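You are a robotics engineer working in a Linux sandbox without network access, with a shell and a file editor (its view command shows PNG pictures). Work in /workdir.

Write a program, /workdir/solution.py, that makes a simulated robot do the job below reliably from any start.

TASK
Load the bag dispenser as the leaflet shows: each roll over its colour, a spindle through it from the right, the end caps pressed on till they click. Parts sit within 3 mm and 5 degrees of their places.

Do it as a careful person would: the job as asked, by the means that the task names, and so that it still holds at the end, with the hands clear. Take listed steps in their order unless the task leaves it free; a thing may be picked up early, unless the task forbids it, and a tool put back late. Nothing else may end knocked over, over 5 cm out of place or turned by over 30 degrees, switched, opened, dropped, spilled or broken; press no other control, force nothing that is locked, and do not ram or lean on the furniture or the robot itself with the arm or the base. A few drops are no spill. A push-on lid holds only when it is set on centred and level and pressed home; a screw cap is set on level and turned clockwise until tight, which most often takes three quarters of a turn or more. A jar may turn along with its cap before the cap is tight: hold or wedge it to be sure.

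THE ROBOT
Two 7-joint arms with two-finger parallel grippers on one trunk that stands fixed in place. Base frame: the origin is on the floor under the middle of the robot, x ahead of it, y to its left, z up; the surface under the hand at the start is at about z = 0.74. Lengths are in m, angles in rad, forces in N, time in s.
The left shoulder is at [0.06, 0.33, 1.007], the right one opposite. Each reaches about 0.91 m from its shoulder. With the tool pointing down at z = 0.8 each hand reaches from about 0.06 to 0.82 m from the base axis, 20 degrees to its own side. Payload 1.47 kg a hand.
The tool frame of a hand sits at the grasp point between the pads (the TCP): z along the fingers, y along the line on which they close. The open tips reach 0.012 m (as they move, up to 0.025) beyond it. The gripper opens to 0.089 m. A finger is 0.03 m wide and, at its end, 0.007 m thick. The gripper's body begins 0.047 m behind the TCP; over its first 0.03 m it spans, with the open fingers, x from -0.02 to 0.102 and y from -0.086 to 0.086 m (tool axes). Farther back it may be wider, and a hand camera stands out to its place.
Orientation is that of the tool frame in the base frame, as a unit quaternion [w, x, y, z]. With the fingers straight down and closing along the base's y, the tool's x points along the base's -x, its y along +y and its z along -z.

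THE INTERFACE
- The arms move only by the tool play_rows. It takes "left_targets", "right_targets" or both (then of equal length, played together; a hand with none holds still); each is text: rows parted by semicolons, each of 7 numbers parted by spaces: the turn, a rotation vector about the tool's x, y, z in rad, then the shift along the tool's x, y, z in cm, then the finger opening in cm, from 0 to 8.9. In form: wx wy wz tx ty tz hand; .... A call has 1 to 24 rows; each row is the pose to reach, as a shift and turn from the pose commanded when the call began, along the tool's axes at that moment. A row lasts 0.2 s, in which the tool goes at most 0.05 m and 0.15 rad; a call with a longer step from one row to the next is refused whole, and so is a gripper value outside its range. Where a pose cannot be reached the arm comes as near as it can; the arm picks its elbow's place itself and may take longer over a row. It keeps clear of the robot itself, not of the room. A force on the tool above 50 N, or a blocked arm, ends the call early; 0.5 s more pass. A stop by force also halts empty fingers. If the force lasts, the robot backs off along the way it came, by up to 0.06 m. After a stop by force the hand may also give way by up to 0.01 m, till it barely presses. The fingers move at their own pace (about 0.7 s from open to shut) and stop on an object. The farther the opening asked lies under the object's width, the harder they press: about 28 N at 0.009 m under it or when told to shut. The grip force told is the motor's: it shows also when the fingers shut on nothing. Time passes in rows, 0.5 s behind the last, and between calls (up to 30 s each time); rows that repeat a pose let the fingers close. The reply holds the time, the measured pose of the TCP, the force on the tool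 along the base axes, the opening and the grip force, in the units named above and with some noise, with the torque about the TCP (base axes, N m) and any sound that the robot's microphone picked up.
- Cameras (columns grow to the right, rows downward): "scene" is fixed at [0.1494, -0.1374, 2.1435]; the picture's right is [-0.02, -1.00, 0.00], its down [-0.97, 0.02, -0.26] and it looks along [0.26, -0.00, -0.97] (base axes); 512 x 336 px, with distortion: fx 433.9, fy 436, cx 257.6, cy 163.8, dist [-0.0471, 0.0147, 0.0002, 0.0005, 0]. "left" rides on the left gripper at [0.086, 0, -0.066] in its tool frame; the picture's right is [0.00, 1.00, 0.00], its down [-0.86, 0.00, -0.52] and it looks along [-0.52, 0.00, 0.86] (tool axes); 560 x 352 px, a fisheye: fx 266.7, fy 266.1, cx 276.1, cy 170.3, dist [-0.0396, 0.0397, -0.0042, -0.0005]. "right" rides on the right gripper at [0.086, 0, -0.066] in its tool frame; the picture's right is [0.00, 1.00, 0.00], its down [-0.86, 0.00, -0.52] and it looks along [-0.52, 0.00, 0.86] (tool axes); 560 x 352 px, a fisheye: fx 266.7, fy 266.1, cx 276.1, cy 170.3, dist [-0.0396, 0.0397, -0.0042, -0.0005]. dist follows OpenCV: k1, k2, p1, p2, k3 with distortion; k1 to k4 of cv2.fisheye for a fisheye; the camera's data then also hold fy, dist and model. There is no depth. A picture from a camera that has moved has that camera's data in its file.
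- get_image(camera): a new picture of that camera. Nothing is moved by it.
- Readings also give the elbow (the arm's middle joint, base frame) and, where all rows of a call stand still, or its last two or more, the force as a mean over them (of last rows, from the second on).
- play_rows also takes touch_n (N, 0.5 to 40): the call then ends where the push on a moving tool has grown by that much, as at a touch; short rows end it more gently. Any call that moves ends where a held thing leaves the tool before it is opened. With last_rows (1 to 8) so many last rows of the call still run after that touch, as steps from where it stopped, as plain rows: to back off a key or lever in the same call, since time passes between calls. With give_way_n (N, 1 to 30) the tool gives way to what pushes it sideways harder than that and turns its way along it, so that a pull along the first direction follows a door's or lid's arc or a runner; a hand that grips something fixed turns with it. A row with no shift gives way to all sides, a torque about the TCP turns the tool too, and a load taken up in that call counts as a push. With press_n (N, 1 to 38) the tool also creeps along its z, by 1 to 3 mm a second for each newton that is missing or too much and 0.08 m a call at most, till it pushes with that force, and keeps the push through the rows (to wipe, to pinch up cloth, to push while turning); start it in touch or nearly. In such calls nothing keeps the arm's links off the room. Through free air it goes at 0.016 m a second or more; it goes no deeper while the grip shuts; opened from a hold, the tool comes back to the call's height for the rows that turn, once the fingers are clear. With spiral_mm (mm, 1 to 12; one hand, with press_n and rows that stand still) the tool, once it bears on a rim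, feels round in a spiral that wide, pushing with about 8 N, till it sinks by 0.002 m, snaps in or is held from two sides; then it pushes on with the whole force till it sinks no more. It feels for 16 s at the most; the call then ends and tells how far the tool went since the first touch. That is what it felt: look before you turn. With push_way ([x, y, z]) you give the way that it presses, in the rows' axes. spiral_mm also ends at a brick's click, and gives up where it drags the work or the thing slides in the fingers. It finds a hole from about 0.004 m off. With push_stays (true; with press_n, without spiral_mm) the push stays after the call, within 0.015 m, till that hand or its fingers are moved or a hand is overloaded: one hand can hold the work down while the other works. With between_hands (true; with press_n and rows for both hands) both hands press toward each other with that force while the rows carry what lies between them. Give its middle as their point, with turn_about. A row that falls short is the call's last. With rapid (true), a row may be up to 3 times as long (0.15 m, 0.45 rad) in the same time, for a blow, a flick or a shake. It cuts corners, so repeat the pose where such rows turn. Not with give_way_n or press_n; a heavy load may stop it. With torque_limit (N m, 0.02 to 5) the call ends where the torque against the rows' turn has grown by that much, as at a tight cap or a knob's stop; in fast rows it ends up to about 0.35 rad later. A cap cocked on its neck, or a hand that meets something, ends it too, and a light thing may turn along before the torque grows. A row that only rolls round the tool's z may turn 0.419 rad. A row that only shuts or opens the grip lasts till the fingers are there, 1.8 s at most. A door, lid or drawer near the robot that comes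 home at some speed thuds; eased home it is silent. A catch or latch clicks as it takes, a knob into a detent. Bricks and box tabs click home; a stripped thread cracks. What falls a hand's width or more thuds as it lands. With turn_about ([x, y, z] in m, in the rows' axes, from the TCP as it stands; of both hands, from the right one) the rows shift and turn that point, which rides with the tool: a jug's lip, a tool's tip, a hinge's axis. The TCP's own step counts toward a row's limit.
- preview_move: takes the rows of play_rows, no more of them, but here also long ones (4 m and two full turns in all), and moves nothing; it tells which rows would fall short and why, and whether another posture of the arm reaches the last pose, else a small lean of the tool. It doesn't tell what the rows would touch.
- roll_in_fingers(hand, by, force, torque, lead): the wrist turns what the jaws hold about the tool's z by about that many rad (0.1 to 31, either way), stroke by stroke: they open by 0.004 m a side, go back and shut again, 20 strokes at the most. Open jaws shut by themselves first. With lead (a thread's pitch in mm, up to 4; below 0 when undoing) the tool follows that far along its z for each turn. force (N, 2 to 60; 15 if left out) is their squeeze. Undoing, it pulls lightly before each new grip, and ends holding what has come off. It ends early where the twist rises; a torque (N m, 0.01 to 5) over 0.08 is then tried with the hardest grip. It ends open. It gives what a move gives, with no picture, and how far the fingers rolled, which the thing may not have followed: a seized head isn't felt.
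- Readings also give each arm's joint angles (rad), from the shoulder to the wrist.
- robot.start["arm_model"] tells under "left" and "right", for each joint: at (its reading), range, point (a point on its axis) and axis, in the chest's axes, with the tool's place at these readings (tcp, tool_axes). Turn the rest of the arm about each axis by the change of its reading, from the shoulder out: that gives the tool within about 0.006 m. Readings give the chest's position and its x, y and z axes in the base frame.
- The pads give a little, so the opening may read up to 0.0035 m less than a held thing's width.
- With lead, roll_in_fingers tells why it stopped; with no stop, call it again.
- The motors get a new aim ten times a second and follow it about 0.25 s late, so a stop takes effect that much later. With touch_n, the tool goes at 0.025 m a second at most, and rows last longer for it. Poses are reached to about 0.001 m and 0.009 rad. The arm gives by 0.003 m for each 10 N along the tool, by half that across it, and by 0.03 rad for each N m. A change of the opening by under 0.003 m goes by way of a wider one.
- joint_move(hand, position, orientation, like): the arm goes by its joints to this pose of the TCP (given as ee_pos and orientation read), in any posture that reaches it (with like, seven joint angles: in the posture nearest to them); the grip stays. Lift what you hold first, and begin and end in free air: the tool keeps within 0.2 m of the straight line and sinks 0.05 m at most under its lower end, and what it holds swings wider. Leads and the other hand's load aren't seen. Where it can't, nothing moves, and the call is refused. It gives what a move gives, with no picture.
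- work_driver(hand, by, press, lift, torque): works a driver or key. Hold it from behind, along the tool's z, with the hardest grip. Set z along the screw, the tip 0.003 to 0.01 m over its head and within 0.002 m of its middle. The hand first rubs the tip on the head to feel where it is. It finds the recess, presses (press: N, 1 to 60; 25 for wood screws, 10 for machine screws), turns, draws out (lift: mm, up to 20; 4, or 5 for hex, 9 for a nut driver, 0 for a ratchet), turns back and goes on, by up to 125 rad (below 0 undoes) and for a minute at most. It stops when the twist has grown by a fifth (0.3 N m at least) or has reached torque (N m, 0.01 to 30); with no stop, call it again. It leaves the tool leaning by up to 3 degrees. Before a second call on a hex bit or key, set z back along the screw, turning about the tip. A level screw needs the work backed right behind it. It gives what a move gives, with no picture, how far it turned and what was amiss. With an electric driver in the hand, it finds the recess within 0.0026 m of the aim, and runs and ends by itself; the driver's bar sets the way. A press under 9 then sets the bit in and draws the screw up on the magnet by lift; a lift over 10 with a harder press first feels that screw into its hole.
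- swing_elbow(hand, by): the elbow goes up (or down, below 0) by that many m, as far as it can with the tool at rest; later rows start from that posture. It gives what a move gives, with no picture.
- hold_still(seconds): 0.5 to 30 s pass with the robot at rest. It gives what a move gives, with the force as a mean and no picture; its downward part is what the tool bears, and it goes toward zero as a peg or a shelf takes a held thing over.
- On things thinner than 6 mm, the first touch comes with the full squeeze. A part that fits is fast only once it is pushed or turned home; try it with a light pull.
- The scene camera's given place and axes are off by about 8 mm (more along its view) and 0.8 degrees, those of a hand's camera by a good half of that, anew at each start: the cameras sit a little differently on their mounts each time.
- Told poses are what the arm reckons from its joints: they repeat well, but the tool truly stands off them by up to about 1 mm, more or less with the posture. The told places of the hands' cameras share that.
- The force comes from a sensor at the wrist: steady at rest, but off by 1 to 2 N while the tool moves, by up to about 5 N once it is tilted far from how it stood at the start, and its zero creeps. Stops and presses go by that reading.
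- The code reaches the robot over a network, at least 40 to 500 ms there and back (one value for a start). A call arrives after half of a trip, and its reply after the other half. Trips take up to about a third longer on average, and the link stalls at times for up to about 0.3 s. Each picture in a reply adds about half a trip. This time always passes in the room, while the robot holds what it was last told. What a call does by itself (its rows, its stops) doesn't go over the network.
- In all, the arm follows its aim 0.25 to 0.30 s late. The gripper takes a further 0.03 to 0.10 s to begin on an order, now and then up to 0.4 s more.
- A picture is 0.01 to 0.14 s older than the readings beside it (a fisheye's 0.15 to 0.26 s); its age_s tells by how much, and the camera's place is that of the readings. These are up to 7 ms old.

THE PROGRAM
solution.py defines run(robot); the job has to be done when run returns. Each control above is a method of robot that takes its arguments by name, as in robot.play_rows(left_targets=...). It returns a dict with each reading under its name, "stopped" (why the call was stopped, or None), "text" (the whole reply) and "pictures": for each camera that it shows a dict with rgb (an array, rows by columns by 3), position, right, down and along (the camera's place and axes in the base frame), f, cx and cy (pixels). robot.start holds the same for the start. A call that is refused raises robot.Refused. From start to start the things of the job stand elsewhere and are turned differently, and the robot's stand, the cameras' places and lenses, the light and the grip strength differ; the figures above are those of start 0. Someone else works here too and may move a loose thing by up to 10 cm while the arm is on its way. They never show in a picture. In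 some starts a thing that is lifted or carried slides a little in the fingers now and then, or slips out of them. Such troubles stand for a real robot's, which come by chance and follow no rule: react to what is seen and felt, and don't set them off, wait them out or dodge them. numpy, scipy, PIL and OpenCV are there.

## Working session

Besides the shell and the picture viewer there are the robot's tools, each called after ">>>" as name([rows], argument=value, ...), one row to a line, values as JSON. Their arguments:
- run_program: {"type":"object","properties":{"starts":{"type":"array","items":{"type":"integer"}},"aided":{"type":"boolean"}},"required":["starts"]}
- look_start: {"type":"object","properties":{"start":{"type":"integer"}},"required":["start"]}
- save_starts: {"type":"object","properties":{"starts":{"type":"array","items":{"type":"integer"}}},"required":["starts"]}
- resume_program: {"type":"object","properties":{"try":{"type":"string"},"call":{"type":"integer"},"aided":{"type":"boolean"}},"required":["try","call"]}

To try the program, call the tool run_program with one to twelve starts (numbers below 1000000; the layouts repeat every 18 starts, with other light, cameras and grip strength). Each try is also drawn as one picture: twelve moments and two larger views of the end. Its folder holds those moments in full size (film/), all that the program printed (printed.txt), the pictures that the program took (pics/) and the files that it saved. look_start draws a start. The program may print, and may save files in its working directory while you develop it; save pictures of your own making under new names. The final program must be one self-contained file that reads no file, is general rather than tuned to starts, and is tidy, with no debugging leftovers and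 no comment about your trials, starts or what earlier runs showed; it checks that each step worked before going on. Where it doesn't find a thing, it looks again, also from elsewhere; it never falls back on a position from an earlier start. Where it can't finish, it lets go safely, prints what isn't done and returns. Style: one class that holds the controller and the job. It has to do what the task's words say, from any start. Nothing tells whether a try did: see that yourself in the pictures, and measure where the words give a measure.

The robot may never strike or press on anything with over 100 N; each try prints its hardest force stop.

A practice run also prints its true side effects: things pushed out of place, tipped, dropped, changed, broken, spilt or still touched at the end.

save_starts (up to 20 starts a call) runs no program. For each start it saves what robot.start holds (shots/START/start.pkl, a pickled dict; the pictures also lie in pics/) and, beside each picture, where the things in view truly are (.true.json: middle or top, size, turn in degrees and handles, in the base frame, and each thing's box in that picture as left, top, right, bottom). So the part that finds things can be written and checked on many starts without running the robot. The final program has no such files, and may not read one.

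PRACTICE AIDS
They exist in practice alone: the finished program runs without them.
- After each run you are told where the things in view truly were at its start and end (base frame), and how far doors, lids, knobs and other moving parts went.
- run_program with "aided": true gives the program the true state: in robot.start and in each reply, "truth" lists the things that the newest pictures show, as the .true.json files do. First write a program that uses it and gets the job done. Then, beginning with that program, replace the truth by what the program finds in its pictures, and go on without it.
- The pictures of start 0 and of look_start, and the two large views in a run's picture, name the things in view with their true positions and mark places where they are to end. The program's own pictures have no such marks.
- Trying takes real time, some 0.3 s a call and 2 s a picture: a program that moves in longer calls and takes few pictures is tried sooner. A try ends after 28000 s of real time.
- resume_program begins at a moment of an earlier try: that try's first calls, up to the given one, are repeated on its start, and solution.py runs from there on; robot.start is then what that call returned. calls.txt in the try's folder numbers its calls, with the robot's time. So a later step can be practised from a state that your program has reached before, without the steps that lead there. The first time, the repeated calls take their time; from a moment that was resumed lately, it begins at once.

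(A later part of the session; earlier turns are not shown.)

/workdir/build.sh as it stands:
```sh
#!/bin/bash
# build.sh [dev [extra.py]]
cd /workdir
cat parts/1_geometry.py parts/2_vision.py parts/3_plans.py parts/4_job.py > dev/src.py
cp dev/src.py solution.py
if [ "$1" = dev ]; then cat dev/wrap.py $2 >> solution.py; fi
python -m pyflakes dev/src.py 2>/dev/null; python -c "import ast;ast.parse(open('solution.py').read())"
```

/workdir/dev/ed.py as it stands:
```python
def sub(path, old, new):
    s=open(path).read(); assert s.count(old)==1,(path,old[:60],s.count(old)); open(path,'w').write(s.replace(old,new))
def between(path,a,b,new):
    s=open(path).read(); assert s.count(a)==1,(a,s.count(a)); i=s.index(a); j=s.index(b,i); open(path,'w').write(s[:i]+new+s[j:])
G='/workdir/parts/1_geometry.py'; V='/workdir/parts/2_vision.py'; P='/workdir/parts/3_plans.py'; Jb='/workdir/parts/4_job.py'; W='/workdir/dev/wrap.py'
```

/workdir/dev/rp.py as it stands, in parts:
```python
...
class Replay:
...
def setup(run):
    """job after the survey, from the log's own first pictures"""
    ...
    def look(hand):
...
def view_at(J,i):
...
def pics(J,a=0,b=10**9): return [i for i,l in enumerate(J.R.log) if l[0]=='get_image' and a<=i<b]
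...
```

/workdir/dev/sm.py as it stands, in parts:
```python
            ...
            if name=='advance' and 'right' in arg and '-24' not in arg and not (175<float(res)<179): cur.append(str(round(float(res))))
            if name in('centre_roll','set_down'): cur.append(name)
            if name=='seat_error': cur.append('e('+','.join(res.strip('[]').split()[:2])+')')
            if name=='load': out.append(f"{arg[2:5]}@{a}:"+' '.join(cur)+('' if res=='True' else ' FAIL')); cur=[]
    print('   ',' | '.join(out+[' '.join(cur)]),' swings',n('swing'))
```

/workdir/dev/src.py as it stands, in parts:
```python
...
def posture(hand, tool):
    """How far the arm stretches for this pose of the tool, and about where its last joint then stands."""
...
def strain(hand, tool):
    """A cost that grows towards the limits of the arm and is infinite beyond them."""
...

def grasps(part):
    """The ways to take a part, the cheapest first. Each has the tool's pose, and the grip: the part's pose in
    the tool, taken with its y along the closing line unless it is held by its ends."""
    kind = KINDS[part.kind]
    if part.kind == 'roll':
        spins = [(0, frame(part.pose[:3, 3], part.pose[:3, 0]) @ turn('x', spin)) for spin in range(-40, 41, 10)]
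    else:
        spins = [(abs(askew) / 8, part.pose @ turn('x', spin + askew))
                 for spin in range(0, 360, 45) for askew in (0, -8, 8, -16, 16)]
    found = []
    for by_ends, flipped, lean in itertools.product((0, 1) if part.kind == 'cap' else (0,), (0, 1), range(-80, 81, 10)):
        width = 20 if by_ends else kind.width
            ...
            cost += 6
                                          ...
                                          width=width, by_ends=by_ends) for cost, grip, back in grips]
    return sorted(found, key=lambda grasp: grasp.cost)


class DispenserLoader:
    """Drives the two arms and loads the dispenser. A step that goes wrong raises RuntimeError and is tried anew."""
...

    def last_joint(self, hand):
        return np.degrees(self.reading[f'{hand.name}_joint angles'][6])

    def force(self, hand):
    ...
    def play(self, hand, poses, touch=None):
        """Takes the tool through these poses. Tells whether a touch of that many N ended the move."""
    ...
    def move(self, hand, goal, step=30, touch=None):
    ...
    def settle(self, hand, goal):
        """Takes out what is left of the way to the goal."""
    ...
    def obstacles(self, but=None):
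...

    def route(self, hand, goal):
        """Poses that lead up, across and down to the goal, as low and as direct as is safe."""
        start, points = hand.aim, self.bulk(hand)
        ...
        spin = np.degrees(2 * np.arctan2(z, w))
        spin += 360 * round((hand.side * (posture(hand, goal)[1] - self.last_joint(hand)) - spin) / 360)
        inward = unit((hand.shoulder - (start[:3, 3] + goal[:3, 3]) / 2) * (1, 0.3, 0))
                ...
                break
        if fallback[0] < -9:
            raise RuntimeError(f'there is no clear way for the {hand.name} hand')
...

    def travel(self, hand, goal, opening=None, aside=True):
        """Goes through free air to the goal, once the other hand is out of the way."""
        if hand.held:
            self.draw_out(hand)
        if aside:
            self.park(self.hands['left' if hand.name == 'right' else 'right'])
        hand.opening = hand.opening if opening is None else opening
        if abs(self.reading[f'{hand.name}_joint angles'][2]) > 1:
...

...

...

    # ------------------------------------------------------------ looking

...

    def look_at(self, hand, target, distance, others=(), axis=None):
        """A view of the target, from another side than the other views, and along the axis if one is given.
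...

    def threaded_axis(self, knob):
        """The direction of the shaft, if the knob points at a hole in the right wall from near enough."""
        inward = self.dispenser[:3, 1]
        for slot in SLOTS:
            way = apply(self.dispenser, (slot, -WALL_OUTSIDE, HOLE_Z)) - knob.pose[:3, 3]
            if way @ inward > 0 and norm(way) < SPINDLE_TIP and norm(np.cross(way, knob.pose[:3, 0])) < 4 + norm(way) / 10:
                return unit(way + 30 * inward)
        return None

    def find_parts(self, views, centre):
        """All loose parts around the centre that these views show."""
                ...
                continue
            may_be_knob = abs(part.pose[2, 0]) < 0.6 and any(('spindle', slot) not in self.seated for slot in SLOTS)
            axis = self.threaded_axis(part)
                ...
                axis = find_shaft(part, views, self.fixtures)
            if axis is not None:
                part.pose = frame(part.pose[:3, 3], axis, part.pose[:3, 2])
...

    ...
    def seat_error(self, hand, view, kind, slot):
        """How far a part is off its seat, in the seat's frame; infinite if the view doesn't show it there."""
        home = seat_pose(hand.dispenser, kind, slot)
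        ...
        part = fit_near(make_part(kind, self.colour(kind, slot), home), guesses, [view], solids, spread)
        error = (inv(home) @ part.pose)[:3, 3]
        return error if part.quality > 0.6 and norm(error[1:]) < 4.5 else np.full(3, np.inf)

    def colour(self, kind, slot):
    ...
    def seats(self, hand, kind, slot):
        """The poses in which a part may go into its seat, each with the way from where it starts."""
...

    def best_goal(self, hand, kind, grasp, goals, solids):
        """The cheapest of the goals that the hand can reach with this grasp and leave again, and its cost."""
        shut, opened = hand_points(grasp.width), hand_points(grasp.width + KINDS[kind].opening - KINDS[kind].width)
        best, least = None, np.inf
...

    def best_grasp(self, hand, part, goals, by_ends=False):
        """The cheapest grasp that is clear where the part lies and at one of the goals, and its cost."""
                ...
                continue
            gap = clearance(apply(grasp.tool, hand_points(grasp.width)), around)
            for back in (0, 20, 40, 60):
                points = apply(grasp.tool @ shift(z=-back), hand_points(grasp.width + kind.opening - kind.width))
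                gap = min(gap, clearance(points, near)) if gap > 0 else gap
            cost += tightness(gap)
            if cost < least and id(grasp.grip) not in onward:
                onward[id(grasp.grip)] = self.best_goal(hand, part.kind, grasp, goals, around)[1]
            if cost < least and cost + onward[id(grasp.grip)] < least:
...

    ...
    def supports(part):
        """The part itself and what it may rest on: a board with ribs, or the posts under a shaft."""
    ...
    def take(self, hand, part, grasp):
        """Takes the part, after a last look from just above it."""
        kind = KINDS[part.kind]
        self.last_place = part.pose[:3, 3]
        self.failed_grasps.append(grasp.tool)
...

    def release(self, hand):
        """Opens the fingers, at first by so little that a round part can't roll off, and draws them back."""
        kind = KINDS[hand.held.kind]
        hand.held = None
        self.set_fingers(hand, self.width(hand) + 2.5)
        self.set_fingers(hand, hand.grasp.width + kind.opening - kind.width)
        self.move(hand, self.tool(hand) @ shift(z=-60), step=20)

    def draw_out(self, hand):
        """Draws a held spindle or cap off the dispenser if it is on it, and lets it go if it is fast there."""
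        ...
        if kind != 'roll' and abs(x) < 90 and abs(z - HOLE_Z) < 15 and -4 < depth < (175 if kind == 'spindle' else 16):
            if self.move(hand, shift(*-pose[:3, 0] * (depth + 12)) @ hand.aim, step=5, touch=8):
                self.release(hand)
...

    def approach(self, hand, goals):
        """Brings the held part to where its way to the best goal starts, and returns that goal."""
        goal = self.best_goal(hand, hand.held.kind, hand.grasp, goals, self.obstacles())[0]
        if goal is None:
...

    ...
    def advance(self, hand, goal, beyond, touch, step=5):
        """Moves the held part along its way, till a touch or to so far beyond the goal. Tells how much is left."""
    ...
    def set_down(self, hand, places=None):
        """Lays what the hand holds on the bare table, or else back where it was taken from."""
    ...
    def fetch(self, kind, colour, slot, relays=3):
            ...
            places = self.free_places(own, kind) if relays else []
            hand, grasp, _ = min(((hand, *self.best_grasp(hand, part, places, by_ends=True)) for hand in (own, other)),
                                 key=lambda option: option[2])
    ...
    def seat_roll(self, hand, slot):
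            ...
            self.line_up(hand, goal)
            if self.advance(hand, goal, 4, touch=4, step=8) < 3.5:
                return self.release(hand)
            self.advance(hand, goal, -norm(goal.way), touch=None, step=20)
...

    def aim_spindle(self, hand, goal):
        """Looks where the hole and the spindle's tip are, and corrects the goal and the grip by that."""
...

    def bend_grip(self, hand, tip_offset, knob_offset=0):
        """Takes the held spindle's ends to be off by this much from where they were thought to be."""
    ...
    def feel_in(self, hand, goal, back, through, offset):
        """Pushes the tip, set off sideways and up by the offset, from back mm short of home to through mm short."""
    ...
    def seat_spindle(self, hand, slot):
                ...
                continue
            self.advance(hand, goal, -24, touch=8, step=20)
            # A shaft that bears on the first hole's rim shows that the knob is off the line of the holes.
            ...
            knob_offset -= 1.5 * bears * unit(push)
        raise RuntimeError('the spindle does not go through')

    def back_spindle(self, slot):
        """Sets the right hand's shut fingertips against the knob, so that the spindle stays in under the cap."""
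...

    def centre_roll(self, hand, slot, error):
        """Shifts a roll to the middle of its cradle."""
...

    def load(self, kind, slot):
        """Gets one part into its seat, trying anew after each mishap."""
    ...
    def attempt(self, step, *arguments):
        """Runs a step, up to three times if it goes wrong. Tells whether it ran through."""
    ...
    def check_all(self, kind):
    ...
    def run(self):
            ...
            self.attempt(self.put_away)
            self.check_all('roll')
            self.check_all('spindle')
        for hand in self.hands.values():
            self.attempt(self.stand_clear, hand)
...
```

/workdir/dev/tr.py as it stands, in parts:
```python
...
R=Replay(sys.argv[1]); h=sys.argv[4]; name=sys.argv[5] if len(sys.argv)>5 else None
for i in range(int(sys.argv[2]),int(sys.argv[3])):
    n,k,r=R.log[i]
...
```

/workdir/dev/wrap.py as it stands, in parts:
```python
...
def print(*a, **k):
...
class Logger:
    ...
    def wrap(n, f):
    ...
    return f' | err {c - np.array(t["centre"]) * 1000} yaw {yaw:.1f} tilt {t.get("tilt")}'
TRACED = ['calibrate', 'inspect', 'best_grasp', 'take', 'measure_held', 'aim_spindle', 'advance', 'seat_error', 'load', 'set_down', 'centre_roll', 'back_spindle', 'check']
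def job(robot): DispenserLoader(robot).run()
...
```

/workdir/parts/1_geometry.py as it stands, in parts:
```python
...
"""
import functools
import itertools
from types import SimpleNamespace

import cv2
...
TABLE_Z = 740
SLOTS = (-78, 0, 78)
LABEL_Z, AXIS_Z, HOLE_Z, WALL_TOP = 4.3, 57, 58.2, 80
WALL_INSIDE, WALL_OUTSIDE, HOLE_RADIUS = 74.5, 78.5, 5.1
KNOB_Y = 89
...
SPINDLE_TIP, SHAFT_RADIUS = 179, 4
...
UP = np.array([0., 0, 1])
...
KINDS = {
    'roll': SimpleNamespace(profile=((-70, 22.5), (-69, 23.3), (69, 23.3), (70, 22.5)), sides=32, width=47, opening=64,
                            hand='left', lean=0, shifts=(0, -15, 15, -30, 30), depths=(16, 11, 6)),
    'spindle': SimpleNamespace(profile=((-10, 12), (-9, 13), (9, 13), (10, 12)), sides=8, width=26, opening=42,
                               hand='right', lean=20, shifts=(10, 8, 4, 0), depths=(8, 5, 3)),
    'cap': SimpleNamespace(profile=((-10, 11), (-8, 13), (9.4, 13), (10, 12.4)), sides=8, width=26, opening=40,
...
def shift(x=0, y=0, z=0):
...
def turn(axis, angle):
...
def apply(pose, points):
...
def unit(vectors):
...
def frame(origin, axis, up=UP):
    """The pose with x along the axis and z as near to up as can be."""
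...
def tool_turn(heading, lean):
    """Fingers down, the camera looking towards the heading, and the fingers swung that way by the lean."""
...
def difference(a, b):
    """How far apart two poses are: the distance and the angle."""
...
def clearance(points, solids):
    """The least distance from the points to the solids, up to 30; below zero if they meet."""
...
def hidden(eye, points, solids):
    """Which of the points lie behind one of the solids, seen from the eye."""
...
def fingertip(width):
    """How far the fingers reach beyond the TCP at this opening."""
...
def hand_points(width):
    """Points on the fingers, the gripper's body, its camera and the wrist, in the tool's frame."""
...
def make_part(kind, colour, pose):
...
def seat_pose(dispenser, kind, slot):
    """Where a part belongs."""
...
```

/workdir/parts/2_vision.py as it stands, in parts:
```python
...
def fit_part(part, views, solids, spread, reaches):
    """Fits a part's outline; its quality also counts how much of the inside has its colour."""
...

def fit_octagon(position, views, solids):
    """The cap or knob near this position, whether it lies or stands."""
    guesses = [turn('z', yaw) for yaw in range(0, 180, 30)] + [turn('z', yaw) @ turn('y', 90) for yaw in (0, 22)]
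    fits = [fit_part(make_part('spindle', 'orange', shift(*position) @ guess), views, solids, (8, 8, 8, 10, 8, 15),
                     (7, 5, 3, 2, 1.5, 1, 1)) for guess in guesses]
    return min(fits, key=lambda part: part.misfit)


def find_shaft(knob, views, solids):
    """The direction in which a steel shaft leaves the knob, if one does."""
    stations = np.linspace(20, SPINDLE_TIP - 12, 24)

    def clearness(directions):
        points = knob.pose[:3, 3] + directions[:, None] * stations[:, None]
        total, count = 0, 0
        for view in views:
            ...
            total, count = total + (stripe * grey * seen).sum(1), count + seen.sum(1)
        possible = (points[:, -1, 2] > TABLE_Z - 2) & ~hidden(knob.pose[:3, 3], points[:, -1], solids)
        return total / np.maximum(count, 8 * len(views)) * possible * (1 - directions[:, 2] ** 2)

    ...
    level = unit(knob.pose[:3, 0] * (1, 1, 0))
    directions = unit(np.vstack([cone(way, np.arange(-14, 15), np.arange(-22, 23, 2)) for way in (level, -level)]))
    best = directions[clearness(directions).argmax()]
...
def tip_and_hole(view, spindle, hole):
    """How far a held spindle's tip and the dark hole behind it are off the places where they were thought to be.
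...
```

```bash
cd /workdir/dev; cat > e.py <<'E'
from ed import *
# ---- vision
between(V,'def fit_octagon(','def find_shaft(','''def fit_octagon(position, views, solids):
    """The cap or knob near this position, whether it lies, stands or leans."""
    plain = [turn('z', yaw) for yaw in range(0, 180, 30)] + [turn('z', yaw) @ turn('y', 90) for yaw in (0, 22)]
    leaning = [turn('z', yaw) @ turn('y', 30) for yaw in range(0, 360, 30)]
    fits = []
    for guesses in (plain, leaning):
        fits += [fit_part(make_part('spindle', 'orange', shift(*position) @ guess), views, solids, (8, 8, 8, 10, 8, 15),
                          (7, 5, 3, 2, 1.5, 1, 1)) for guess in guesses]
        best = min(fits, key=lambda part: part.misfit)
        if not 0.4 < best.quality < 0.85:
            break
    return best


''')
sub(V,'''def find_shaft(knob, views, solids):
    """The direction in which a steel shaft leaves the knob, if one does."""''','''def find_shaft(knob, views, solids, holes):
    """The direction in which a steel shaft leaves the knob, if one does. It may pass the solids only at the holes."""''')
sub(V,'''        possible = (points[:, -1, 2] > TABLE_Z - 2) & ~hidden(knob.pose[:3, 3], points[:, -1], solids)
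''','''        threaded = norm(points[:, :, None] - holes, axis=-1).min((1, 2)) < 5
        possible = (points[:, -1, 2] > TABLE_Z - 2) & (threaded | ~hidden(knob.pose[:3, 3], points[:, -1], solids))
''')
sub(V,"np.arange(-22, 23, 2)","np.arange(-34, 35, 2)")
# ---- grasps
between(P,'def grasps(part):','''    return sorted(found''','''def grasps(part, makeshift):
    """The ways to take a part, the cheapest first. Each has the tool's pose, and the grip: the part's pose in the tool.
    Makeshift ones, a cap by its ends or a spindle by its shaft, only serve to lay it somewhere else."""
    kind = KINDS[part.kind]
    if part.kind == 'roll':
        spins = [(0, frame(part.pose[:3, 3], part.pose[:3, 0]) @ turn('x', spin)) for spin in range(-40, 41, 10)]
    else:
        spins = [(abs(askew) / 8, part.pose @ turn('x', spin + askew))
                 for spin in range(0, 360, 45) for askew in (0, -8, 8, -16, 16)]
    holds = [(kind.width, 0, 0)]
    if makeshift:
        holds += {'roll': [], 'spindle': [(8, 0, x) for x in (55, 85, 115)], 'cap': [(20, 90, 0)]}[part.kind]
    found = []
    for (width, heading, x), flipped, lean in itertools.product(holds, (0, 1), range(-80, 81, 10)):
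        way = shift(x) @ tool_turn(heading, lean) @ turn('z', 180 * flipped)
        cost = abs(lean - kind.lean) / 15 + 3 * (width != kind.width)
        if part.kind == 'spindle' and (flipped or lean < kind.lean):
            cost += 6
        grips = [(cost + 0.5 * i + 0.7 * j, way @ shift(-along if flipped else along, 0, depth - fingertip(width)))
                 for i, along in enumerate(kind.shifts) for j, depth in enumerate(kind.depths)]
        grips = [(cost, inv(tool), tool) for cost, tool in grips]
        for askew, pose in spins:
            upward = (pose @ way)[2]
            if upward[2] < -0.57 and pose[2, 2] > -0.3:
                found += [SimpleNamespace(cost=cost + askew + 4 * abs(upward[1]), tool=pose @ tool, grip=grip,
                                          width=width, opening=width + kind.opening - kind.width)
                          for cost, grip, tool in grips]
''')
s=open(Jb).read()
s=s.replace("hand.grasp.width + kind.opening - kind.width","hand.grasp.opening").replace("grasp.width + kind.opening - kind.width","grasp.opening").replace("grasp.width + KINDS[kind].opening - KINDS[kind].width","grasp.opening")
s=s.replace("by_ends=True","makeshift=True").replace("self.best_goal(hand, hand.held.kind, hand.grasp,","self.best_goal(hand, hand.grasp,").replace("self.best_goal(hand, part.kind, grasp,","self.best_goal(hand, grasp,").replace("def best_goal(self, hand, kind, grasp,","def best_goal(self, hand, grasp,")
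open(Jb,'w').write(s)
between(Jb,'    def best_grasp(self','''            gap = clearance(apply(grasp.tool, hand_points(grasp.width)), around)''','''    def best_grasp(self, hand, part, goals, makeshift=False):
        """The cheapest grasp that is clear where the part lies and at one of the goals, and its cost."""
        around = self.obstacles(but=part)
        near = around + self.supports(part)
        best, least, onward = None, np.inf, {}
        for grasp in grasps(part, makeshift):
            if grasp.cost >= least:
                break
            cost = grasp.cost + max(self.effort(hand, grasp.tool, 400), strain(hand, grasp.tool @ shift(z=-60)))
            cost += sum(5 for tool in self.failed_grasps if np.all(np.less(difference(tool, grasp.tool), (12, 25))))
            if cost + onward.get(id(grasp.grip), 0) >= least:
                continue
''')
sub(Jb,"gap = min(gap, clearance(points, near)) if gap > 0 else gap","gap = min(gap, clearance(points, near if grasp.width > 10 else around)) if gap > 0 else gap")
sub(Jb,'''        kind = KINDS[part.kind]
        self.last_place = part.pose[:3, 3]''','''        self.last_place = part.pose[:3, 3]''')
sub(Jb,'''        kind = KINDS[hand.held.kind]
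        hand.held = None''','''        hand.held = None''')
# ---- travel
sub(Jb,'''    def route(self, hand, goal):
        """Poses that lead up, across and down to the goal, as low and as direct as is safe."""''','''    def route(self, hand, goal):
        """Poses that lead up, across and down to the goal, as low and as direct as is safe; None if none do."""''')
between(Jb,'''        if fallback[0] < -9:''','''    # ------------------------------------------------------------ looking''','''        return fallback[1] if fallback[0] > -9 else None

    def travel(self, hand, goal, opening=None, aside=True):
        """Goes through free air to the goal, once the other hand is out of the way."""
        if hand.held:
            self.draw_out(hand)
        if aside:
            self.park(self.hands['left' if hand.name == 'right' else 'right'])
        hand.opening = hand.opening if opening is None else opening
        if 57 < abs(self.joint(hand, 3)) < 100:
            self.reading = self.robot.swing_elbow(hand=hand.name, by=0.2)
        poses = self.route(hand, goal)
        if poses is None:
            in_the_open = shift(*(440, 120 * hand.side, TABLE_Z + 220) - goal[:3, 3]) @ goal
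            self.play(hand, self.route(hand, in_the_open) or [])
            poses = self.route(hand, goal)
        if poses is None:
            raise RuntimeError(f'there is no clear way for the {hand.name} hand')
        self.play(hand, poses)

    def park(self, hand):
        place = np.array([380, 510 * hand.side, TABLE_Z + 260])
        if norm(self.tool(hand)[:3, 3] - place) > 20:
            poses = [shift(*place) @ tool_turn(heading, 0) for heading in range(0, 360, 15)]
            self.travel(hand, min(poses, key=lambda pose: self.effort(hand, pose)), aside=False)

    def unwind(self, hand):
        """Takes an arm whose shoulder has flipped over back to the posture that it began in."""
        if abs(self.joint(hand, 3)) > 100:
            self.park(hand)
            like = [*self.robot.start[f'{hand.name}_joint angles'][:6], np.radians(self.joint(hand, 7))]
            with contextlib.suppress(self.robot.Refused):
                self.reading = self.robot.joint_move(hand=hand.name, position=self.reading[f'{hand.name}_ee_pos'],
                                                     orientation=self.reading[f'{hand.name}_orientation'], like=like)
            hand.aim = self.tool(hand)

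    def effort(self, hand, pose, cheap_turn=120):
        """The strain, with a cost for folding the arm tightly and for turning the wrist."""
        stretch, roll = posture(hand, pose)
        return strain(hand, pose) + (max(0, 320 - stretch) / 40) ** 2 + abs(roll - self.joint(hand, 7)) / cheap_turn

''')
sub(Jb,'''    def last_joint(self, hand):
        return np.degrees(self.reading[f'{hand.name}_joint angles'][6])''','''    def joint(self, hand, number):
        return np.degrees(self.reading[f'{hand.name}_joint angles'][number - 1])''')
sub(Jb,"self.last_joint(hand)","self.joint(hand, 7)")
sub(G,"import functools","import contextlib\nimport functools")
sub(Jb,'''            if hand.held:
                self.set_down(hand)
''','''            if hand.held:
                self.set_down(hand)
        for hand in self.hands.values():
            self.unwind(hand)
''')
# ---- parts
between(Jb,'    def threaded_axis(','    def find_parts(','''    def shaft_direction(self, knob, views):
        """Where the shaft leaves this knob; None if it has none and so is a cap. Close to a hole, none need be seen."""
        if abs(knob.pose[2, 0]) > 0.65 or all(('spindle', slot) in self.seated for slot in SLOTS):
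            return None
        holes, inward = apply(self.dispenser, [(slot, -WALL_OUTSIDE, HOLE_Z) for slot in SLOTS]), self.dispenser[:3, 1]
        for way in holes - knob.pose[:3, 3]:
            if 0 < way @ inward < 60 and norm(np.cross(way, inward)) < 6 + way @ inward / 5:
                return unit(way + 30 * inward)
        return find_shaft(knob, views, self.fixtures, holes)

''')
between(Jb,"            may_be_knob = abs","            if axis is not None:","            axis = self.shaft_direction(part, views)\n")
sub(Jb,"shift(*-pose[:3, 0] * (depth + 12)) @ hand.aim, step=5, touch=8):","shift(*np.maximum(-pose[:3, 0], (-1, -1, 0)) * (depth + 12)) @ hand.aim, step=5, touch=8):")
sub(Jb,'''        """How far a part is off its seat, in the seat's frame; infinite if the view doesn't show it there."""''','''        """How far a part is off its seat, in the dispenser's axes; infinite if the view doesn't show it there."""''')
sub(Jb,'''        error = (inv(home) @ part.pose)[:3, 3]
        return error if part.quality > 0.6 and norm(error[1:]) < 4.5 else np.full(3, np.inf)''','''        error = (part.pose[:3, 3] - home[:3, 3]) @ hand.dispenser[:3, :3]
        return error if part.quality > 0.6 and norm(error[::2]) < 5 else np.full(3, np.inf)''')
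# ---- rolls
sub(Jb,'''            if self.advance(hand, goal, 4, touch=4, step=8) < 3.5:
                return self.release(hand)''','''            if self.advance(hand, goal, 4, touch=4, step=8) < 3.5:
                return self.bed_roll(hand)''')
between(Jb,'    def aim_spindle(','    def bend_grip(','''    def bed_roll(self, hand):
        """Feels for the walls and the cradle's sides with the roll, and lets it go in the middle between them."""
        middle = shift(z=1.5) @ self.tool(hand)
        for reach in (hand.dispenser[:3, 1] * 11, hand.dispenser[:3, 0] * 7):
            stops = []
            for way in (reach, -reach):
                self.move(hand, middle)
                if self.move(hand, shift(*way) @ middle, step=2, touch=3):
                    stops.append((self.tool(hand)[:3, 3] - middle[:3, 3]) @ unit(reach))
            print('  [stops', np.array(stops))
            if len(stops) == 2:
                middle = shift(*unit(reach) * np.mean(stops)) @ middle
        self.move(hand, middle)
        self.settle(hand, middle)
        self.move(hand, shift(z=-4) @ middle, step=1, touch=3)
        self.release(hand)

    def aim_spindle(self, hand, goal):
        """Looks where the hole and the spindle's tip are, and corrects the goal and the grip by that."""
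        for _ in range(8):
            hole = frame(goal.pose[:3, 3] + unit(goal.way) * (KNOB_Y - WALL_OUTSIDE), goal.way)
            low = frame(goal.pose[:3, 3] - goal.way, goal.way - 2.5 * UP, goal.pose[:3, 2])
            self.settle(hand, low @ inv(hand.grasp.grip))
            offsets = tip_and_hole(self.look(hand), self.tool(hand) @ hand.grasp.grip, hole)
            if offsets is None:
                return
            self.bend_grip(hand, offsets[0])
            if abs(hand.grasp.grip[1, 0]) * SPINDLE_TIP > 10:
                break
            if norm(offsets[0] - offsets[1]) < 2.7:
                goal.pose = shift(*offsets[1]) @ goal.pose
                return
        raise RuntimeError('the spindle\\'s tip is not seen before the hole')

''')
between(Jb,"            self.advance(hand, goal, -24, touch=8, step=20)","        raise RuntimeError('the spindle does not go through')",'''            blocked = self.advance(hand, goal, -24, touch=8, step=20) > 28
            # A shaft that bears on the first hole's rim shows that the knob is off the line of the holes.
            push = np.cross(direction, np.cross(self.force(hand) - free, direction))
            bears = norm(push) > 1.5
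            tries = [] if blocked else cross[:1 if bears else 5] * 3
            if any(self.feel_in(hand, goal, 24, -3, offset) for offset in tries):
                return self.release(hand)
            self.advance(hand, goal, -length, touch=None, step=20)
            knob_offset -= 1.5 * bears * unit(push)
''')
between(Jb,'    def centre_roll(','    def load(self','''    def centre_roll(self, slot):
        """Measures a roll against the knobs and caps around it, and beds it anew if it is off the middle."""
        hand, views = self.hands['left'], []
        home, roll = seat_pose(hand.dispenser, 'roll', slot), self.seated['roll', slot]
        for _ in range(4):
            view = self.look_at(hand, home[:3, 3], 230, views[-1:])
            if view is None:
                break
            error = self.seat_error(hand, view, 'roll', slot)
            if np.isinf(error[0]):
                views.append(view)
                continue
            marks = [self.seat_error(hand, view, *seat) for seat in self.seated if seat[0] != 'roll']
            marks = [mark for mark in marks if np.isfinite(mark[0])]
            across, along, _ = error - (np.median(marks, 0) if marks else 0)
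            print('  [centre', slot, error, np.array([across, along]), np.array(marks)[:, :2].ravel())
            if abs(along) < 1 or np.hypot(across, along) < 2.2:
                return
            roll.pose = shift(*hand.dispenser[:3, :3] @ error) @ home
            grasp = self.best_grasp(hand, roll, self.seats(hand, 'roll', slot))[0]
            if grasp is None:
                break
            self.take(hand, roll, grasp)
            try:
                self.bed_roll(hand)
            finally:
                if hand.held:
                    self.release(hand)
        print(f'The {roll.colour} roll was not seen exactly in the middle of its cradle.')

    def check(self, kind, slot):
        """Looks whether a part is in its seat, and pushes home a spindle that stands a little out."""
        hand = self.hands[KINDS[kind].hand]
        home = seat_pose(hand.dispenser, kind, slot)
        self.seated.pop((kind, slot), None)
        views = []
        for _ in range(3):
            view = self.look_at(hand, home[:3, 3], 210 if kind == 'roll' else 180, views[-2:])
            if view is None:
                break
            error = abs(self.seat_error(hand, view, kind, slot)[1])
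            if error < (7 if kind == 'roll' else 2.7):
                self.seated[kind, slot] = make_part(kind, self.colour(kind, slot), home)
                return True
            views.append(view)
            if kind == 'spindle' and np.isfinite(error):
                self.back_spindle(slot)
                self.move(hand, shift(*-20 * home[:3, 0]) @ self.tool(hand))
        return False

''')
sub(Jb,'''            self.check_all('roll')
            self.check_all('spindle')
''','''            for slot in SLOTS:
                if ('roll', slot) in self.seated:
                    self.attempt(self.centre_roll, slot)
            self.check_all('spindle')
''')
E
python e.py; cd ..; ./build.sh dev; sed -i 's/(""  if res==.True. else . FAIL.)//' dev/sm.py; python - <<'E'
s=open('/workdir/dev/sm.py').read()
s=s.replace("+('' if res=='True' else ' FAIL')","").replace("if name=='seat_error': cur.append('e('+','.join(res.strip('[]').split()[:2])+')')","if name=='check' and res.strip()!='True': cur.append('UNSEEN')").replace("if name in('centre_roll','set_down'): cur.append(name)","if name in('bed_roll','set_down','unwind2'): cur.append(name[:3])")
open('/workdir/dev/sm.py','w').write(s)
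s=open('/workdir/dev/wrap.py').read().replace("'back_spindle', 'check']","'back_spindle', 'check', 'bed_roll']")
open('/workdir/dev/wrap.py','w').write(s)
s=open('/workdir/dev/tr.py').read().replace("for i in range","T=np.eye(4)\nfor i in range")
open('/workdir/dev/tr.py','w').write(s)
E
./build.sh dev; cd dev; python - <<'E'
from rp import *
J=setup('010_start21'); V=[view_at(J,i) for i in pics(J,277,283)]
J.seated={('roll',s):make_part('roll',J.colours[s],seat_pose(J.dispenser,'roll',s)) for s in SLOTS}
t=time.time(); P=J.find_parts(V,np.array([539,-363,757.])); print(time.time()-t)
for p in P: print(p.kind,p.pose[:3,3],p.pose[:3,0],p.quality)
p=[p for p in P if p.kind=='spindle' and p.pose[2,0]>.2][0]; J.loose=P; H=J.hands['right']
t=time.time(); g,c=J.best_grasp(H,p,J.seats(H,'spindle',0)); print(c,g.grip[:3,3],time.time()-t)
J.failed_grasps=[g.tool]*3
goal=[SimpleNamespace(cost=0,pose=shift(380,-450,753)@turn('z',90)@turn('y',3),way=-50*UP)]
g,c=J.best_grasp(H,p,goal,True); print(c,g.grip[:3,3],g.width,g.tool[:3,2],time.time()-t)
E
```

```text
2.9407646656036377
spindle [ 539.22 -362.54  757.47] [0.26 0.82 0.52] 0.95
spindle [ 482.89 -265.37  798.31] [0.01 1.   0.  ] 1.0
9.587512266651455 [10.    0.   19.96] 0.8199100494384766
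7.469395899211248 [51.68  0.    2.7 ] 8 [ 0.24  0.74 -0.63] 1.3071646690368652
```

```bash
cd /workdir; cat > dev/x.py <<'E'
def job(robot):
    J = DispenserLoader(robot); h = J.hands['right']
    _print(np.degrees(J.reading['right_joint angles']))
    J.unwind(h)
    _print(np.degrees(J.reading['right_joint angles']), J.tool(h)[:3, 3], J.reading['stopped'], [l[2] for l in robot.log if isinstance(l[2], str)])
E
./build.sh dev dev/x.py
```

```text
(no output)
```

>>> resume_program(try="010_start21", call=366)

```text
start 21: the program ran to its end; ended at 723 s after 2 calls; force stops 0; side effects: none; picture: runs/011_start21/film.png
truly, at the start (base frame, m): green bag roll middle [0.742, 0.145, 0.769], turned 2.0 degrees; spindle middle [0.549, -0.412, 0.761], turned -36.0 degrees; black bag roll middle [0.586, 0.138, 0.769], turned 2.0 degrees; spindle middle [0.598, -0.447, 0.761], turned -36.0 degrees; blue bag roll middle [0.664, 0.142, 0.769], turned 2.0 degrees; spindle middle [0.646, -0.482, 0.761], turned 144.0 degrees; end cap middle [0.432, -0.038, 0.753], turned 100.0 degrees; end cap middle [0.563, 0.037, 0.753], turned 54.0 degrees; end cap middle [0.692, -0.01, 0.753], turned 76.0 degrees; roll board middle [0.664, 0.142, 0.744], turned -88.0 degrees
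truly, at the end (base frame, m): green bag roll middle [0.482, -0.176, 0.797], turned 0.0 degrees; spindle middle [0.483, -0.18, 0.797], turned 0.0 degrees; black bag roll middle [0.56, -0.176, 0.797], turned 0.0 degrees; spindle middle [0.549, -0.308, 0.796], turned -97.0 degrees; blue bag roll middle [0.639, -0.174, 0.797], turned -180.0 degrees; spindle middle [0.657, -0.496, 0.761], turned 146.0 degrees; end cap middle [0.432, -0.038, 0.753], turned 100.0 degrees; end cap middle [0.563, 0.037, 0.753], turned 54.0 degrees; end cap middle [0.692, -0.01, 0.753], turned 76.0 degrees; yellow cloth middle [0.372, 0.586, 0.757], its own corners [[0.291, 0.613, 0.741], [0.308, 0.533, 0.741], [0.489, 0.538, 0.741], [0.344, 0.66, 0.769]], 28% lying open; pink cloth middle [0.542, 0.588, 0.759], its own corners [[0.475, 0.647, 0.741], [0.534, 0.601, 0.741], [0.563, 0.47, 0.741], [0.502, 0.645, 0.753]], 22% lying open; squeegee strip middle [0.525, -0.615, 0.747], turned -2.0 degrees; hair comb middle [0.525, -0.66, 0.754], turned 2.0 degrees; spindle rest middle [0.612, -0.457, 0.752], turned -124.0 degrees; front castor middle [0.652, -0.609, 0.747], turned 3.0 degrees; front castor middle [0.65, -0.657, 0.747], turned -5.0 degrees
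[-147.   -14.6  129.4   97.8   11.4   73.3   40. ]
[-150.9   34.3  132.3  131.5  -25.9   74.5   69.2] [ 379.7 -508.8  999.6] None []
calls 3 pictures 0 cpu 1
```

```bash
cd /workdir/dev; python - <<'E'
from rp import *
R=Replay('011_start21')
for n,k,r in R.log[1:]: print(n,{a:b for a,b in k.items() if 'targets' not in a}); print(r if isinstance(r,str) else r['text'][:900])
E
```

```text
play_rows {}
time_s: 722.2
left_ee_pos: [0.3785, 0.5096, 1.0013]
left_orientation: [-0.003, 0.991, -0.131, 0.0]
left_ft_force: [-0.3, 0.1, 0.6]
left_mean force: [-0.31, 0.14, 0.52]
left_wrist_torque: [-0.01, -0.03, 0.0]
left_width: 0.0888
left_gripper_force: 0.1
left_joint angles: [0.253, -0.485, -0.648, 2.304, -0.305, 1.248, -0.503]
left_elbow: [-0.029, 0.3859, 1.2859]
right_ee_pos: [0.3795, -0.5089, 0.9996]
right_orientation: [0.0, 0.793, -0.609, 0.003]
right_ft_force: [-0.1, 0.0, 0.2]
right_mean force: [-0.74, -0.19, -0.05]
right_wrist_torque: [0.01, -0.04, -0.02]
right_width: 0.0888
right_gripper_force: 0.1
right_joint angles: [-2.691, 0.569, 2.346, 2.3, -0.417, 1.283, 1.176]
right_elbow: [-0.0378, -0.419, 1.2741]
right joints allow a turn about the tool's z of: [1.92, -4.887]
chest position: [0.0002, -0.0001, 1.0069]
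chest axes: [[1.0, -0.0001, 0.0], [0.0001, 1.0, 0.0], [0.0, 0.0, 1.0]]
joint_move {'hand': 'right', 'position': [0.3795, -0.5089, 0.9996], 'orientation': [0.0, 0.793, -0.609, 0.003], 'like': [-2.566, -0.255, 2.258, 1.707, 0.199, 1.279, np.float64(1.176)]}
time_s: 723.2
left_ee_pos: [0.3784, 0.5097, 1.0014]
left_orientation: [-0.003, 0.991, -0.131, 0.0]
left_ft_force: [-0.2, 0.0, 0.7]
left_wrist_torque: [0.0, -0.01, 0.0]
left_width: 0.0888
left_gripper_force: 0.0
left_joint angles: [0.253, -0.487, -0.648, 2.304, -0.305, 1.248, -0.503]
left_elbow: [-0.029, 0.3859, 1.2859]
right_ee_pos: [0.3797, -0.5088, 0.9996]
right_orientation: [0.0, 0.793, -0.609, 0.003]
right_ft_force: [-0.1, -0.2, -0.1]
right_wrist_torque: [0.05, -0.04, -0.02]
right_width: 0.0888
right_gripper_force: 0.0
right_joint angles: [-2.634, 0.599, 2.309, 2.295, -0.452, 1.3, 1.208]
right_elbow: [-0.0402, -0.4299, 1.2688]
chest position: [0.0002, -0.0001, 1.0069]
chest axes: [[1.0, 0.0, 0.0], [0.0, 1.0, 0.0], [0.0, 0.0, 1.0]]
```

```bash
cd /workdir/dev; cat > e.py <<'E'
from ed import *
sub(Jb,'''            like = [*self.robot.start[f'{hand.name}_joint angles'][:6], np.radians(self.joint(hand, 7))]
''','''            first, second, third, *rest = self.reading[f'{hand.name}_joint angles']
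            like = [first - math.copysign(math.pi, first), -second, third - math.copysign(math.pi, third), *rest]
''')
sub(Jb,"back to the posture that it began in","back to its usual posture")
sub(G,"import itertools\n","import itertools\nimport math\n")
E
python e.py; cd ..; ./build.sh dev dev/x.py
```

```text
(no output)
```

>>> resume_program(try="010_start21", call=366)

```text
start 21: the program ran to its end; ended at 727 s after 2 calls; force stops 0; side effects: none; picture: runs/012_start21/film.png
truly, at the start (base frame, m): green bag roll middle [0.742, 0.145, 0.769], turned 2.0 degrees; spindle middle [0.549, -0.412, 0.761], turned -36.0 degrees; black bag roll middle [0.586, 0.138, 0.769], turned 2.0 degrees; spindle middle [0.598, -0.447, 0.761], turned -36.0 degrees; blue bag roll middle [0.664, 0.142, 0.769], turned 2.0 degrees; spindle middle [0.646, -0.482, 0.761], turned 144.0 degrees; end cap middle [0.432, -0.038, 0.753], turned 100.0 degrees; end cap middle [0.563, 0.037, 0.753], turned 54.0 degrees; end cap middle [0.692, -0.01, 0.753], turned 76.0 degrees; roll board middle [0.664, 0.142, 0.744], turned -88.0 degrees
truly, at the end (base frame, m): green bag roll middle [0.482, -0.176, 0.797], turned 0.0 degrees; spindle middle [0.483, -0.18, 0.797], turned 0.0 degrees; black bag roll middle [0.56, -0.176, 0.797], turned 0.0 degrees; spindle middle [0.549, -0.308, 0.796], turned -97.0 degrees; blue bag roll middle [0.639, -0.174, 0.797], turned -180.0 degrees; spindle middle [0.657, -0.496, 0.761], turned 146.0 degrees; end cap middle [0.432, -0.038, 0.753], turned 100.0 degrees; end cap middle [0.563, 0.037, 0.753], turned 54.0 degrees; end cap middle [0.692, -0.01, 0.753], turned 76.0 degrees; yellow cloth middle [0.372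, 0.586, 0.757], its own corners [[0.291, 0.613, 0.741], [0.308, 0.533, 0.741], [0.489, 0.538, 0.741], [0.344, 0.66, 0.769]], 28% lying open; pink cloth middle [0.542, 0.588, 0.759], its own corners [[0.475, 0.647, 0.741], [0.534, 0.601, 0.741], [0.563, 0.47, 0.741], [0.502, 0.645, 0.753]], 22% lying open; squeegee strip middle [0.525, -0.615, 0.747], turned -2.0 degrees; hair comb middle [0.525, -0.66, 0.754], turned 2.0 degrees; spindle rest middle [0.612, -0.457, 0.752], turned -124.0 degrees; front castor middle [0.652, -0.609, 0.747], turned 3.0 degrees; front castor middle [0.65, -0.657, 0.747], turned -5.0 degrees
[-147.   -14.6  129.4   97.8   11.4   73.3   40. ]
[ 22.6 -30.8 -43.2 131.8 -21.7  72.7  65.1] [ 379.5 -508.6  999.5] None []
calls 3 pictures 0 cpu 0
```

```bash
cd /workdir; ./build.sh dev
```

```text
(no output)
```

>>> run_program(starts=[25,26,27,28,29], aided=true)

```text
start 25: the program ran to its end; ended at 587 s after 314 calls; force stops 0; side effects: none; picture: runs/013_start25/film.png
truly, at the start (base frame, m): green bag roll middle [0.676, 0.174, 0.769], turned 1.0 degrees; spindle middle [0.499, -0.383, 0.761], turned 16.0 degrees; black bag roll middle [0.52, 0.172, 0.769], turned 1.0 degrees; spindle middle [0.557, -0.366, 0.761], turned 16.0 degrees; blue bag roll middle [0.598, 0.173, 0.769], turned 1.0 degrees; spindle middle [0.613, -0.35, 0.761], turned -164.0 degrees; end cap middle [0.459, 0.03, 0.753], turned 50.0 degrees; end cap middle [0.636, -0.022, 0.753], turned 106.0 degrees; end cap middle [0.656, 0.067, 0.753], turned 102.0 degrees; spindle rest middle [0.554, -0.359, 0.752], turned -74.0 degrees; dispenser leaflet middle [0.843, -0.104, 0.873], turned -94.0 degrees; roll board middle [0.598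, 0.173, 0.744], turned -89.0 degrees
truly, at the end (base frame, m): green bag roll middle [0.482, -0.125, 0.797], turned 1.0 degrees; spindle middle [0.483, -0.131, 0.797], turned 0.0 degrees; black bag roll middle [0.56, -0.125, 0.797], turned 0.0 degrees; spindle middle [0.561, -0.13, 0.797], turned 0.0 degrees; blue bag roll middle [0.638, -0.125, 0.797], turned -180.0 degrees; spindle middle [0.638, -0.13, 0.797], turned 180.0 degrees; end cap middle [0.482, -0.036, 0.797], turned 1.0 degrees; end cap middle [0.561, -0.036, 0.797], turned 180.0 degrees; end cap middle [0.638, -0.036, 0.797], turned 179.0 degrees; yellow cloth middle [0.372, 0.636, 0.757], its own corners [[0.291, 0.663, 0.741], [0.308, 0.583, 0.741], [0.489, 0.588, 0.741], [0.344, 0.71, 0.769]], 28% lying open; squeegee strip middle [0.525, -0.565, 0.747], turned -2.0 degrees; hair comb middle [0.525, -0.61, 0.754], turned 2.0 degrees; pink cloth middle [0.542, 0.638, 0.759], its own corners [[0.475, 0.697, 0.741], [0.534, 0.651, 0.741], [0.563, 0.52, 0.741], [0.501, 0.695, 0.753]], 22% lying open; spindle rest middle [0.554, -0.359, 0.752], turned -74.0 degrees; front castor middle [0.652, -0.559, 0.747], turned 3.0 degrees; front castor middle [0.65, -0.607, 0.747], turned -5.0 degrees
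The dispenser is loaded.
calls 315 pictures 84 cpu 50

start 26: the program ran to its end; ended at 632 s after 328 calls; force stops 0; side effects: none; picture: runs/013_start26/film.png
truly, at the start (base frame, m): green bag roll middle [0.611, 0.169, 0.769], turned -23.0 degrees; spindle middle [0.376, -0.407, 0.761], turned 17.0 degrees; black bag roll middle [0.468, 0.23, 0.769], turned -23.0 degrees; spindle middle [0.433, -0.389, 0.761], turned 17.0 degrees; blue bag roll middle [0.539, 0.2, 0.769], turned -23.0 degrees; spindle middle [0.489, -0.371, 0.761], turned -162.0 degrees; end cap middle [0.369, -0.082, 0.753], turned 95.0 degrees; end cap middle [0.558, 0.006, 0.753], turned 96.0 degrees; end cap middle [0.618, 0.058, 0.753], turned 53.0 degrees; roll board middle [0.539, 0.2, 0.744], turned -113.0 degrees; spindle rest middle [0.43, -0.382, 0.752], turned -73.0 degrees
truly, at the end (base frame, m): green bag roll middle [0.482, -0.125, 0.797], turned 0.0 degrees; spindle middle [0.639, -0.13, 0.797], turned -180.0 degrees; black bag roll middle [0.56, -0.125, 0.797], turned 0.0 degrees; spindle middle [0.482, -0.13, 0.797], turned 180.0 degrees; blue bag roll middle [0.638, -0.125, 0.797], turned -180.0 degrees; spindle middle [0.561, -0.13, 0.797], turned 0.0 degrees; end cap middle [0.639, -0.036, 0.797], turned 1.0 degrees; end cap middle [0.482, -0.036, 0.797], turned 0.0 degrees; end cap middle [0.561, -0.036, 0.797], turned 0.0 degrees; yellow cloth middle [0.372, 0.636, 0.757], its own corners [[0.291, 0.663, 0.741], [0.308, 0.583, 0.741], [0.489, 0.588, 0.741], [0.344, 0.71, 0.769]], 28% lying open; spindle rest middle [0.431, -0.381, 0.752], turned -72.0 degrees; squeegee strip middle [0.525, -0.565, 0.747], turned -2.0 degrees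; hair comb middle [0.525, -0.61, 0.754], turned 2.0 degrees; pink cloth middle [0.542, 0.638, 0.759], its own corners [[0.475, 0.697, 0.741], [0.534, 0.651, 0.741], [0.563, 0.52, 0.741], [0.501, 0.695, 0.753]], 22% lying open; front castor middle [0.652, -0.559, 0.747], turned 3.0 degrees; front castor middle [0.65, -0.607, 0.747], turned -5.0 degrees
The dispenser is loaded.
calls 329 pictures 86 cpu 54

start 27: the program ran to its end; ended at 600 s after 332 calls; force stops 0; side effects: none; picture: runs/013_start27/film.png
truly, at the start (base frame, m): green bag roll middle [0.567, 0.175, 0.769], turned -19.0 degrees; spindle middle [0.446, -0.414, 0.761], turned 33.0 degrees; black bag roll middle [0.419, 0.226, 0.769], turned -19.0 degrees; spindle middle [0.497, -0.381, 0.761], turned 33.0 degrees; blue bag roll middle [0.493, 0.2, 0.769], turned -19.0 degrees; spindle middle [0.546, -0.349, 0.761], turned -147.0 degrees; end cap middle [0.435, 0.039, 0.753], turned 70.0 degrees; end cap middle [0.64, -0.009, 0.753], turned 102.0 degrees; end cap middle [0.582, 0.014, 0.753], turned 116.0 degrees; roll board middle [0.493, 0.2, 0.744], turned -109.0 degrees; pink cloth middle [0.542, 0.638, 0.759], its own corners [[0.475, 0.697, 0.741], [0.534, 0.651, 0.741], [0.563, 0.52, 0.741], [0.501, 0.695, 0.753]], 22% lying open; yellow cloth middle [0.372, 0.636, 0.757], its own corners [[0.291, 0.663, 0.741], [0.308, 0.583, 0.741], [0.489, 0.588, 0.741], [0.344, 0.71, 0.769]], 28% lying open; spindle rest middle [0.492, -0.375, 0.752], turned -57.0 degrees
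truly, at the end (base frame, m): green bag roll middle [0.481, -0.125, 0.797], turned -180.0 degrees; spindle middle [0.482, -0.13, 0.797], turned 0.0 degrees; black bag roll middle [0.56, -0.125, 0.797], turned -180.0 degrees; spindle middle [0.561, -0.13, 0.797], turned 0.0 degrees; blue bag roll middle [0.638, -0.125, 0.797], turned -179.0 degrees; spindle middle [0.638, -0.13, 0.797], turned 0.0 degrees; end cap middle [0.482, -0.036, 0.797], turned 179.0 degrees; end cap middle [0.639, -0.036, 0.797], turned 179.0 degrees; end cap middle [0.561, -0.036, 0.797], turned 179.0 degrees; yellow cloth middle [0.372, 0.636, 0.757], its own corners [[0.291, 0.663, 0.741], [0.308, 0.583, 0.741], [0.489, 0.588, 0.741], [0.344, 0.71, 0.769]], 28% lying open; squeegee strip middle [0.525, -0.565, 0.747], turned -2.0 degrees; hair comb middle [0.525, -0.61, 0.754], turned 2.0 degrees; spindle rest middle [0.492, -0.375, 0.752], turned -57.0 degrees; pink cloth middle [0.542, 0.638, 0.759], its own corners [[0.475, 0.697, 0.741], [0.534, 0.651, 0.741], [0.563, 0.52, 0.741], [0.501, 0.695, 0.753]], 22% lying open; front castor middle [0.652, -0.559, 0.747], turned 3.0 degrees; front castor middle [0.65, -0.607, 0.747], turned -5.0 degrees
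Trying again: the roll slipped out of the left hand.
The dispenser is loaded.
calls 333 pictures 89 cpu 56

start 28: the program ran to its end; ended at 736 s after 332 calls; force stops 0; side effects: none; picture: runs/013_start28/film.png
truly, at the start (base frame, m): green bag roll middle [0.599, 0.206, 0.769], turned 27.0 degrees; spindle middle [0.565, -0.329, 0.761], turned -19.0 degrees; black bag roll middle [0.46, 0.136, 0.769], turned 27.0 degrees; spindle middle [0.622, -0.348, 0.761], turned -19.0 degrees; blue bag roll middle [0.529, 0.171, 0.769], turned 27.0 degrees; spindle middle [0.678, -0.367, 0.761], turned 162.0 degrees; end cap middle [0.419, -0.068, 0.753], turned 118.0 degrees; end cap middle [0.539, 0.034, 0.753], turned 91.0 degrees; end cap middle [0.618, 0.014, 0.753], turned 81.0 degrees; roll board middle [0.529, 0.171, 0.744], turned -63.0 degrees
truly, at the end (base frame, m): green bag roll middle [0.532, -0.125, 0.797], turned 0.0 degrees; spindle middle [0.532, -0.13, 0.797], turned 0.0 degrees; black bag roll middle [0.61, -0.124, 0.797], turned 0.0 degrees; spindle middle [0.687, -0.13, 0.797], turned 180.0 degrees; blue bag roll middle [0.688, -0.125, 0.797], turned -179.0 degrees; spindle middle [0.609, -0.13, 0.797], turned -180.0 degrees; end cap middle [0.687, -0.036, 0.797], turned 180.0 degrees; end cap middle [0.532, -0.036, 0.797], turned 1.0 degrees; end cap middle [0.609, -0.036, 0.797], turned 2.0 degrees; squeegee strip middle [0.575, -0.565, 0.747], turned -2.0 degrees; hair comb middle [0.575, -0.61, 0.754], turned 2.0 degrees; spindle rest middle [0.622, -0.34, 0.752], turned -109.0 degrees; front castor middle [0.702, -0.559, 0.747], turned 3.0 degrees; sole plate middle [0.615, -0.726, 0.747], turned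 -180.0 degrees; front castor middle [0.7, -0.607, 0.747], turned -5.0 degrees
The dispenser is loaded.
calls 333 pictures 88 cpu 59

start 29: the program ran to its end; ended at 642 s after 350 calls; force stops 0; side effects: none; picture: runs/013_start29/film.png
truly, at the start (base frame, m): green bag roll middle [0.603, 0.204, 0.769], turned -2.0 degrees; spindle middle [0.431, -0.369, 0.761], turned 13.0 degrees; black bag roll middle [0.447, 0.21, 0.769], turned -2.0 degrees; spindle middle [0.49, -0.355, 0.761], turned 13.0 degrees; blue bag roll middle [0.525, 0.207, 0.769], turned -2.0 degrees; spindle middle [0.547, -0.342, 0.761], turned -167.0 degrees; end cap middle [0.491, 0.018, 0.753], turned 94.0 degrees; end cap middle [0.538, 0.072, 0.753], turned 114.0 degrees; end cap middle [0.696, -0.071, 0.753], turned 57.0 degrees; spindle rest middle [0.488, -0.348, 0.752], turned -77.0 degrees; roll board middle [0.525, 0.207, 0.744], turned -92.0 degrees
truly, at the end (base frame, m): green bag roll middle [0.483, -0.125, 0.797], turned 0.0 degrees; spindle middle [0.483, -0.131, 0.797], turned 0.0 degrees; black bag roll middle [0.56, -0.126, 0.797], turned 0.0 degrees; spindle middle [0.639, -0.131, 0.797], turned 0.0 degrees; blue bag roll middle [0.638, -0.125, 0.797], turned -180.0 degrees; spindle middle [0.561, -0.131, 0.797], turned -180.0 degrees; end cap middle [0.483, -0.036, 0.797], turned 179.0 degrees; end cap middle [0.561, -0.036, 0.797], turned 180.0 degrees; end cap middle [0.639, -0.036, 0.797], turned 0.0 degrees; yellow cloth middle [0.372, 0.635, 0.757], its own corners [[0.292, 0.663, 0.741], [0.308, 0.583, 0.741], [0.49, 0.588, 0.741], [0.344, 0.71, 0.769]], 28% lying open; squeegee strip middle [0.525, -0.565, 0.747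], turned -2.0 degrees; hair comb middle [0.525, -0.61, 0.754], turned 2.0 degrees; pink cloth middle [0.542, 0.638, 0.759], its own corners [[0.475, 0.697, 0.741], [0.534, 0.651, 0.741], [0.563, 0.519, 0.741], [0.502, 0.695, 0.753]], 22% lying open; spindle rest middle [0.487, -0.348, 0.752], turned -77.0 degrees; front castor middle [0.652, -0.559, 0.747], turned 3.0 degrees; front castor middle [0.65, -0.607, 0.747], turned -5.0 degrees
Trying again: the roll slipped out of the left hand.
The dispenser is loaded.
calls 351 pictures 96 cpu 63
```

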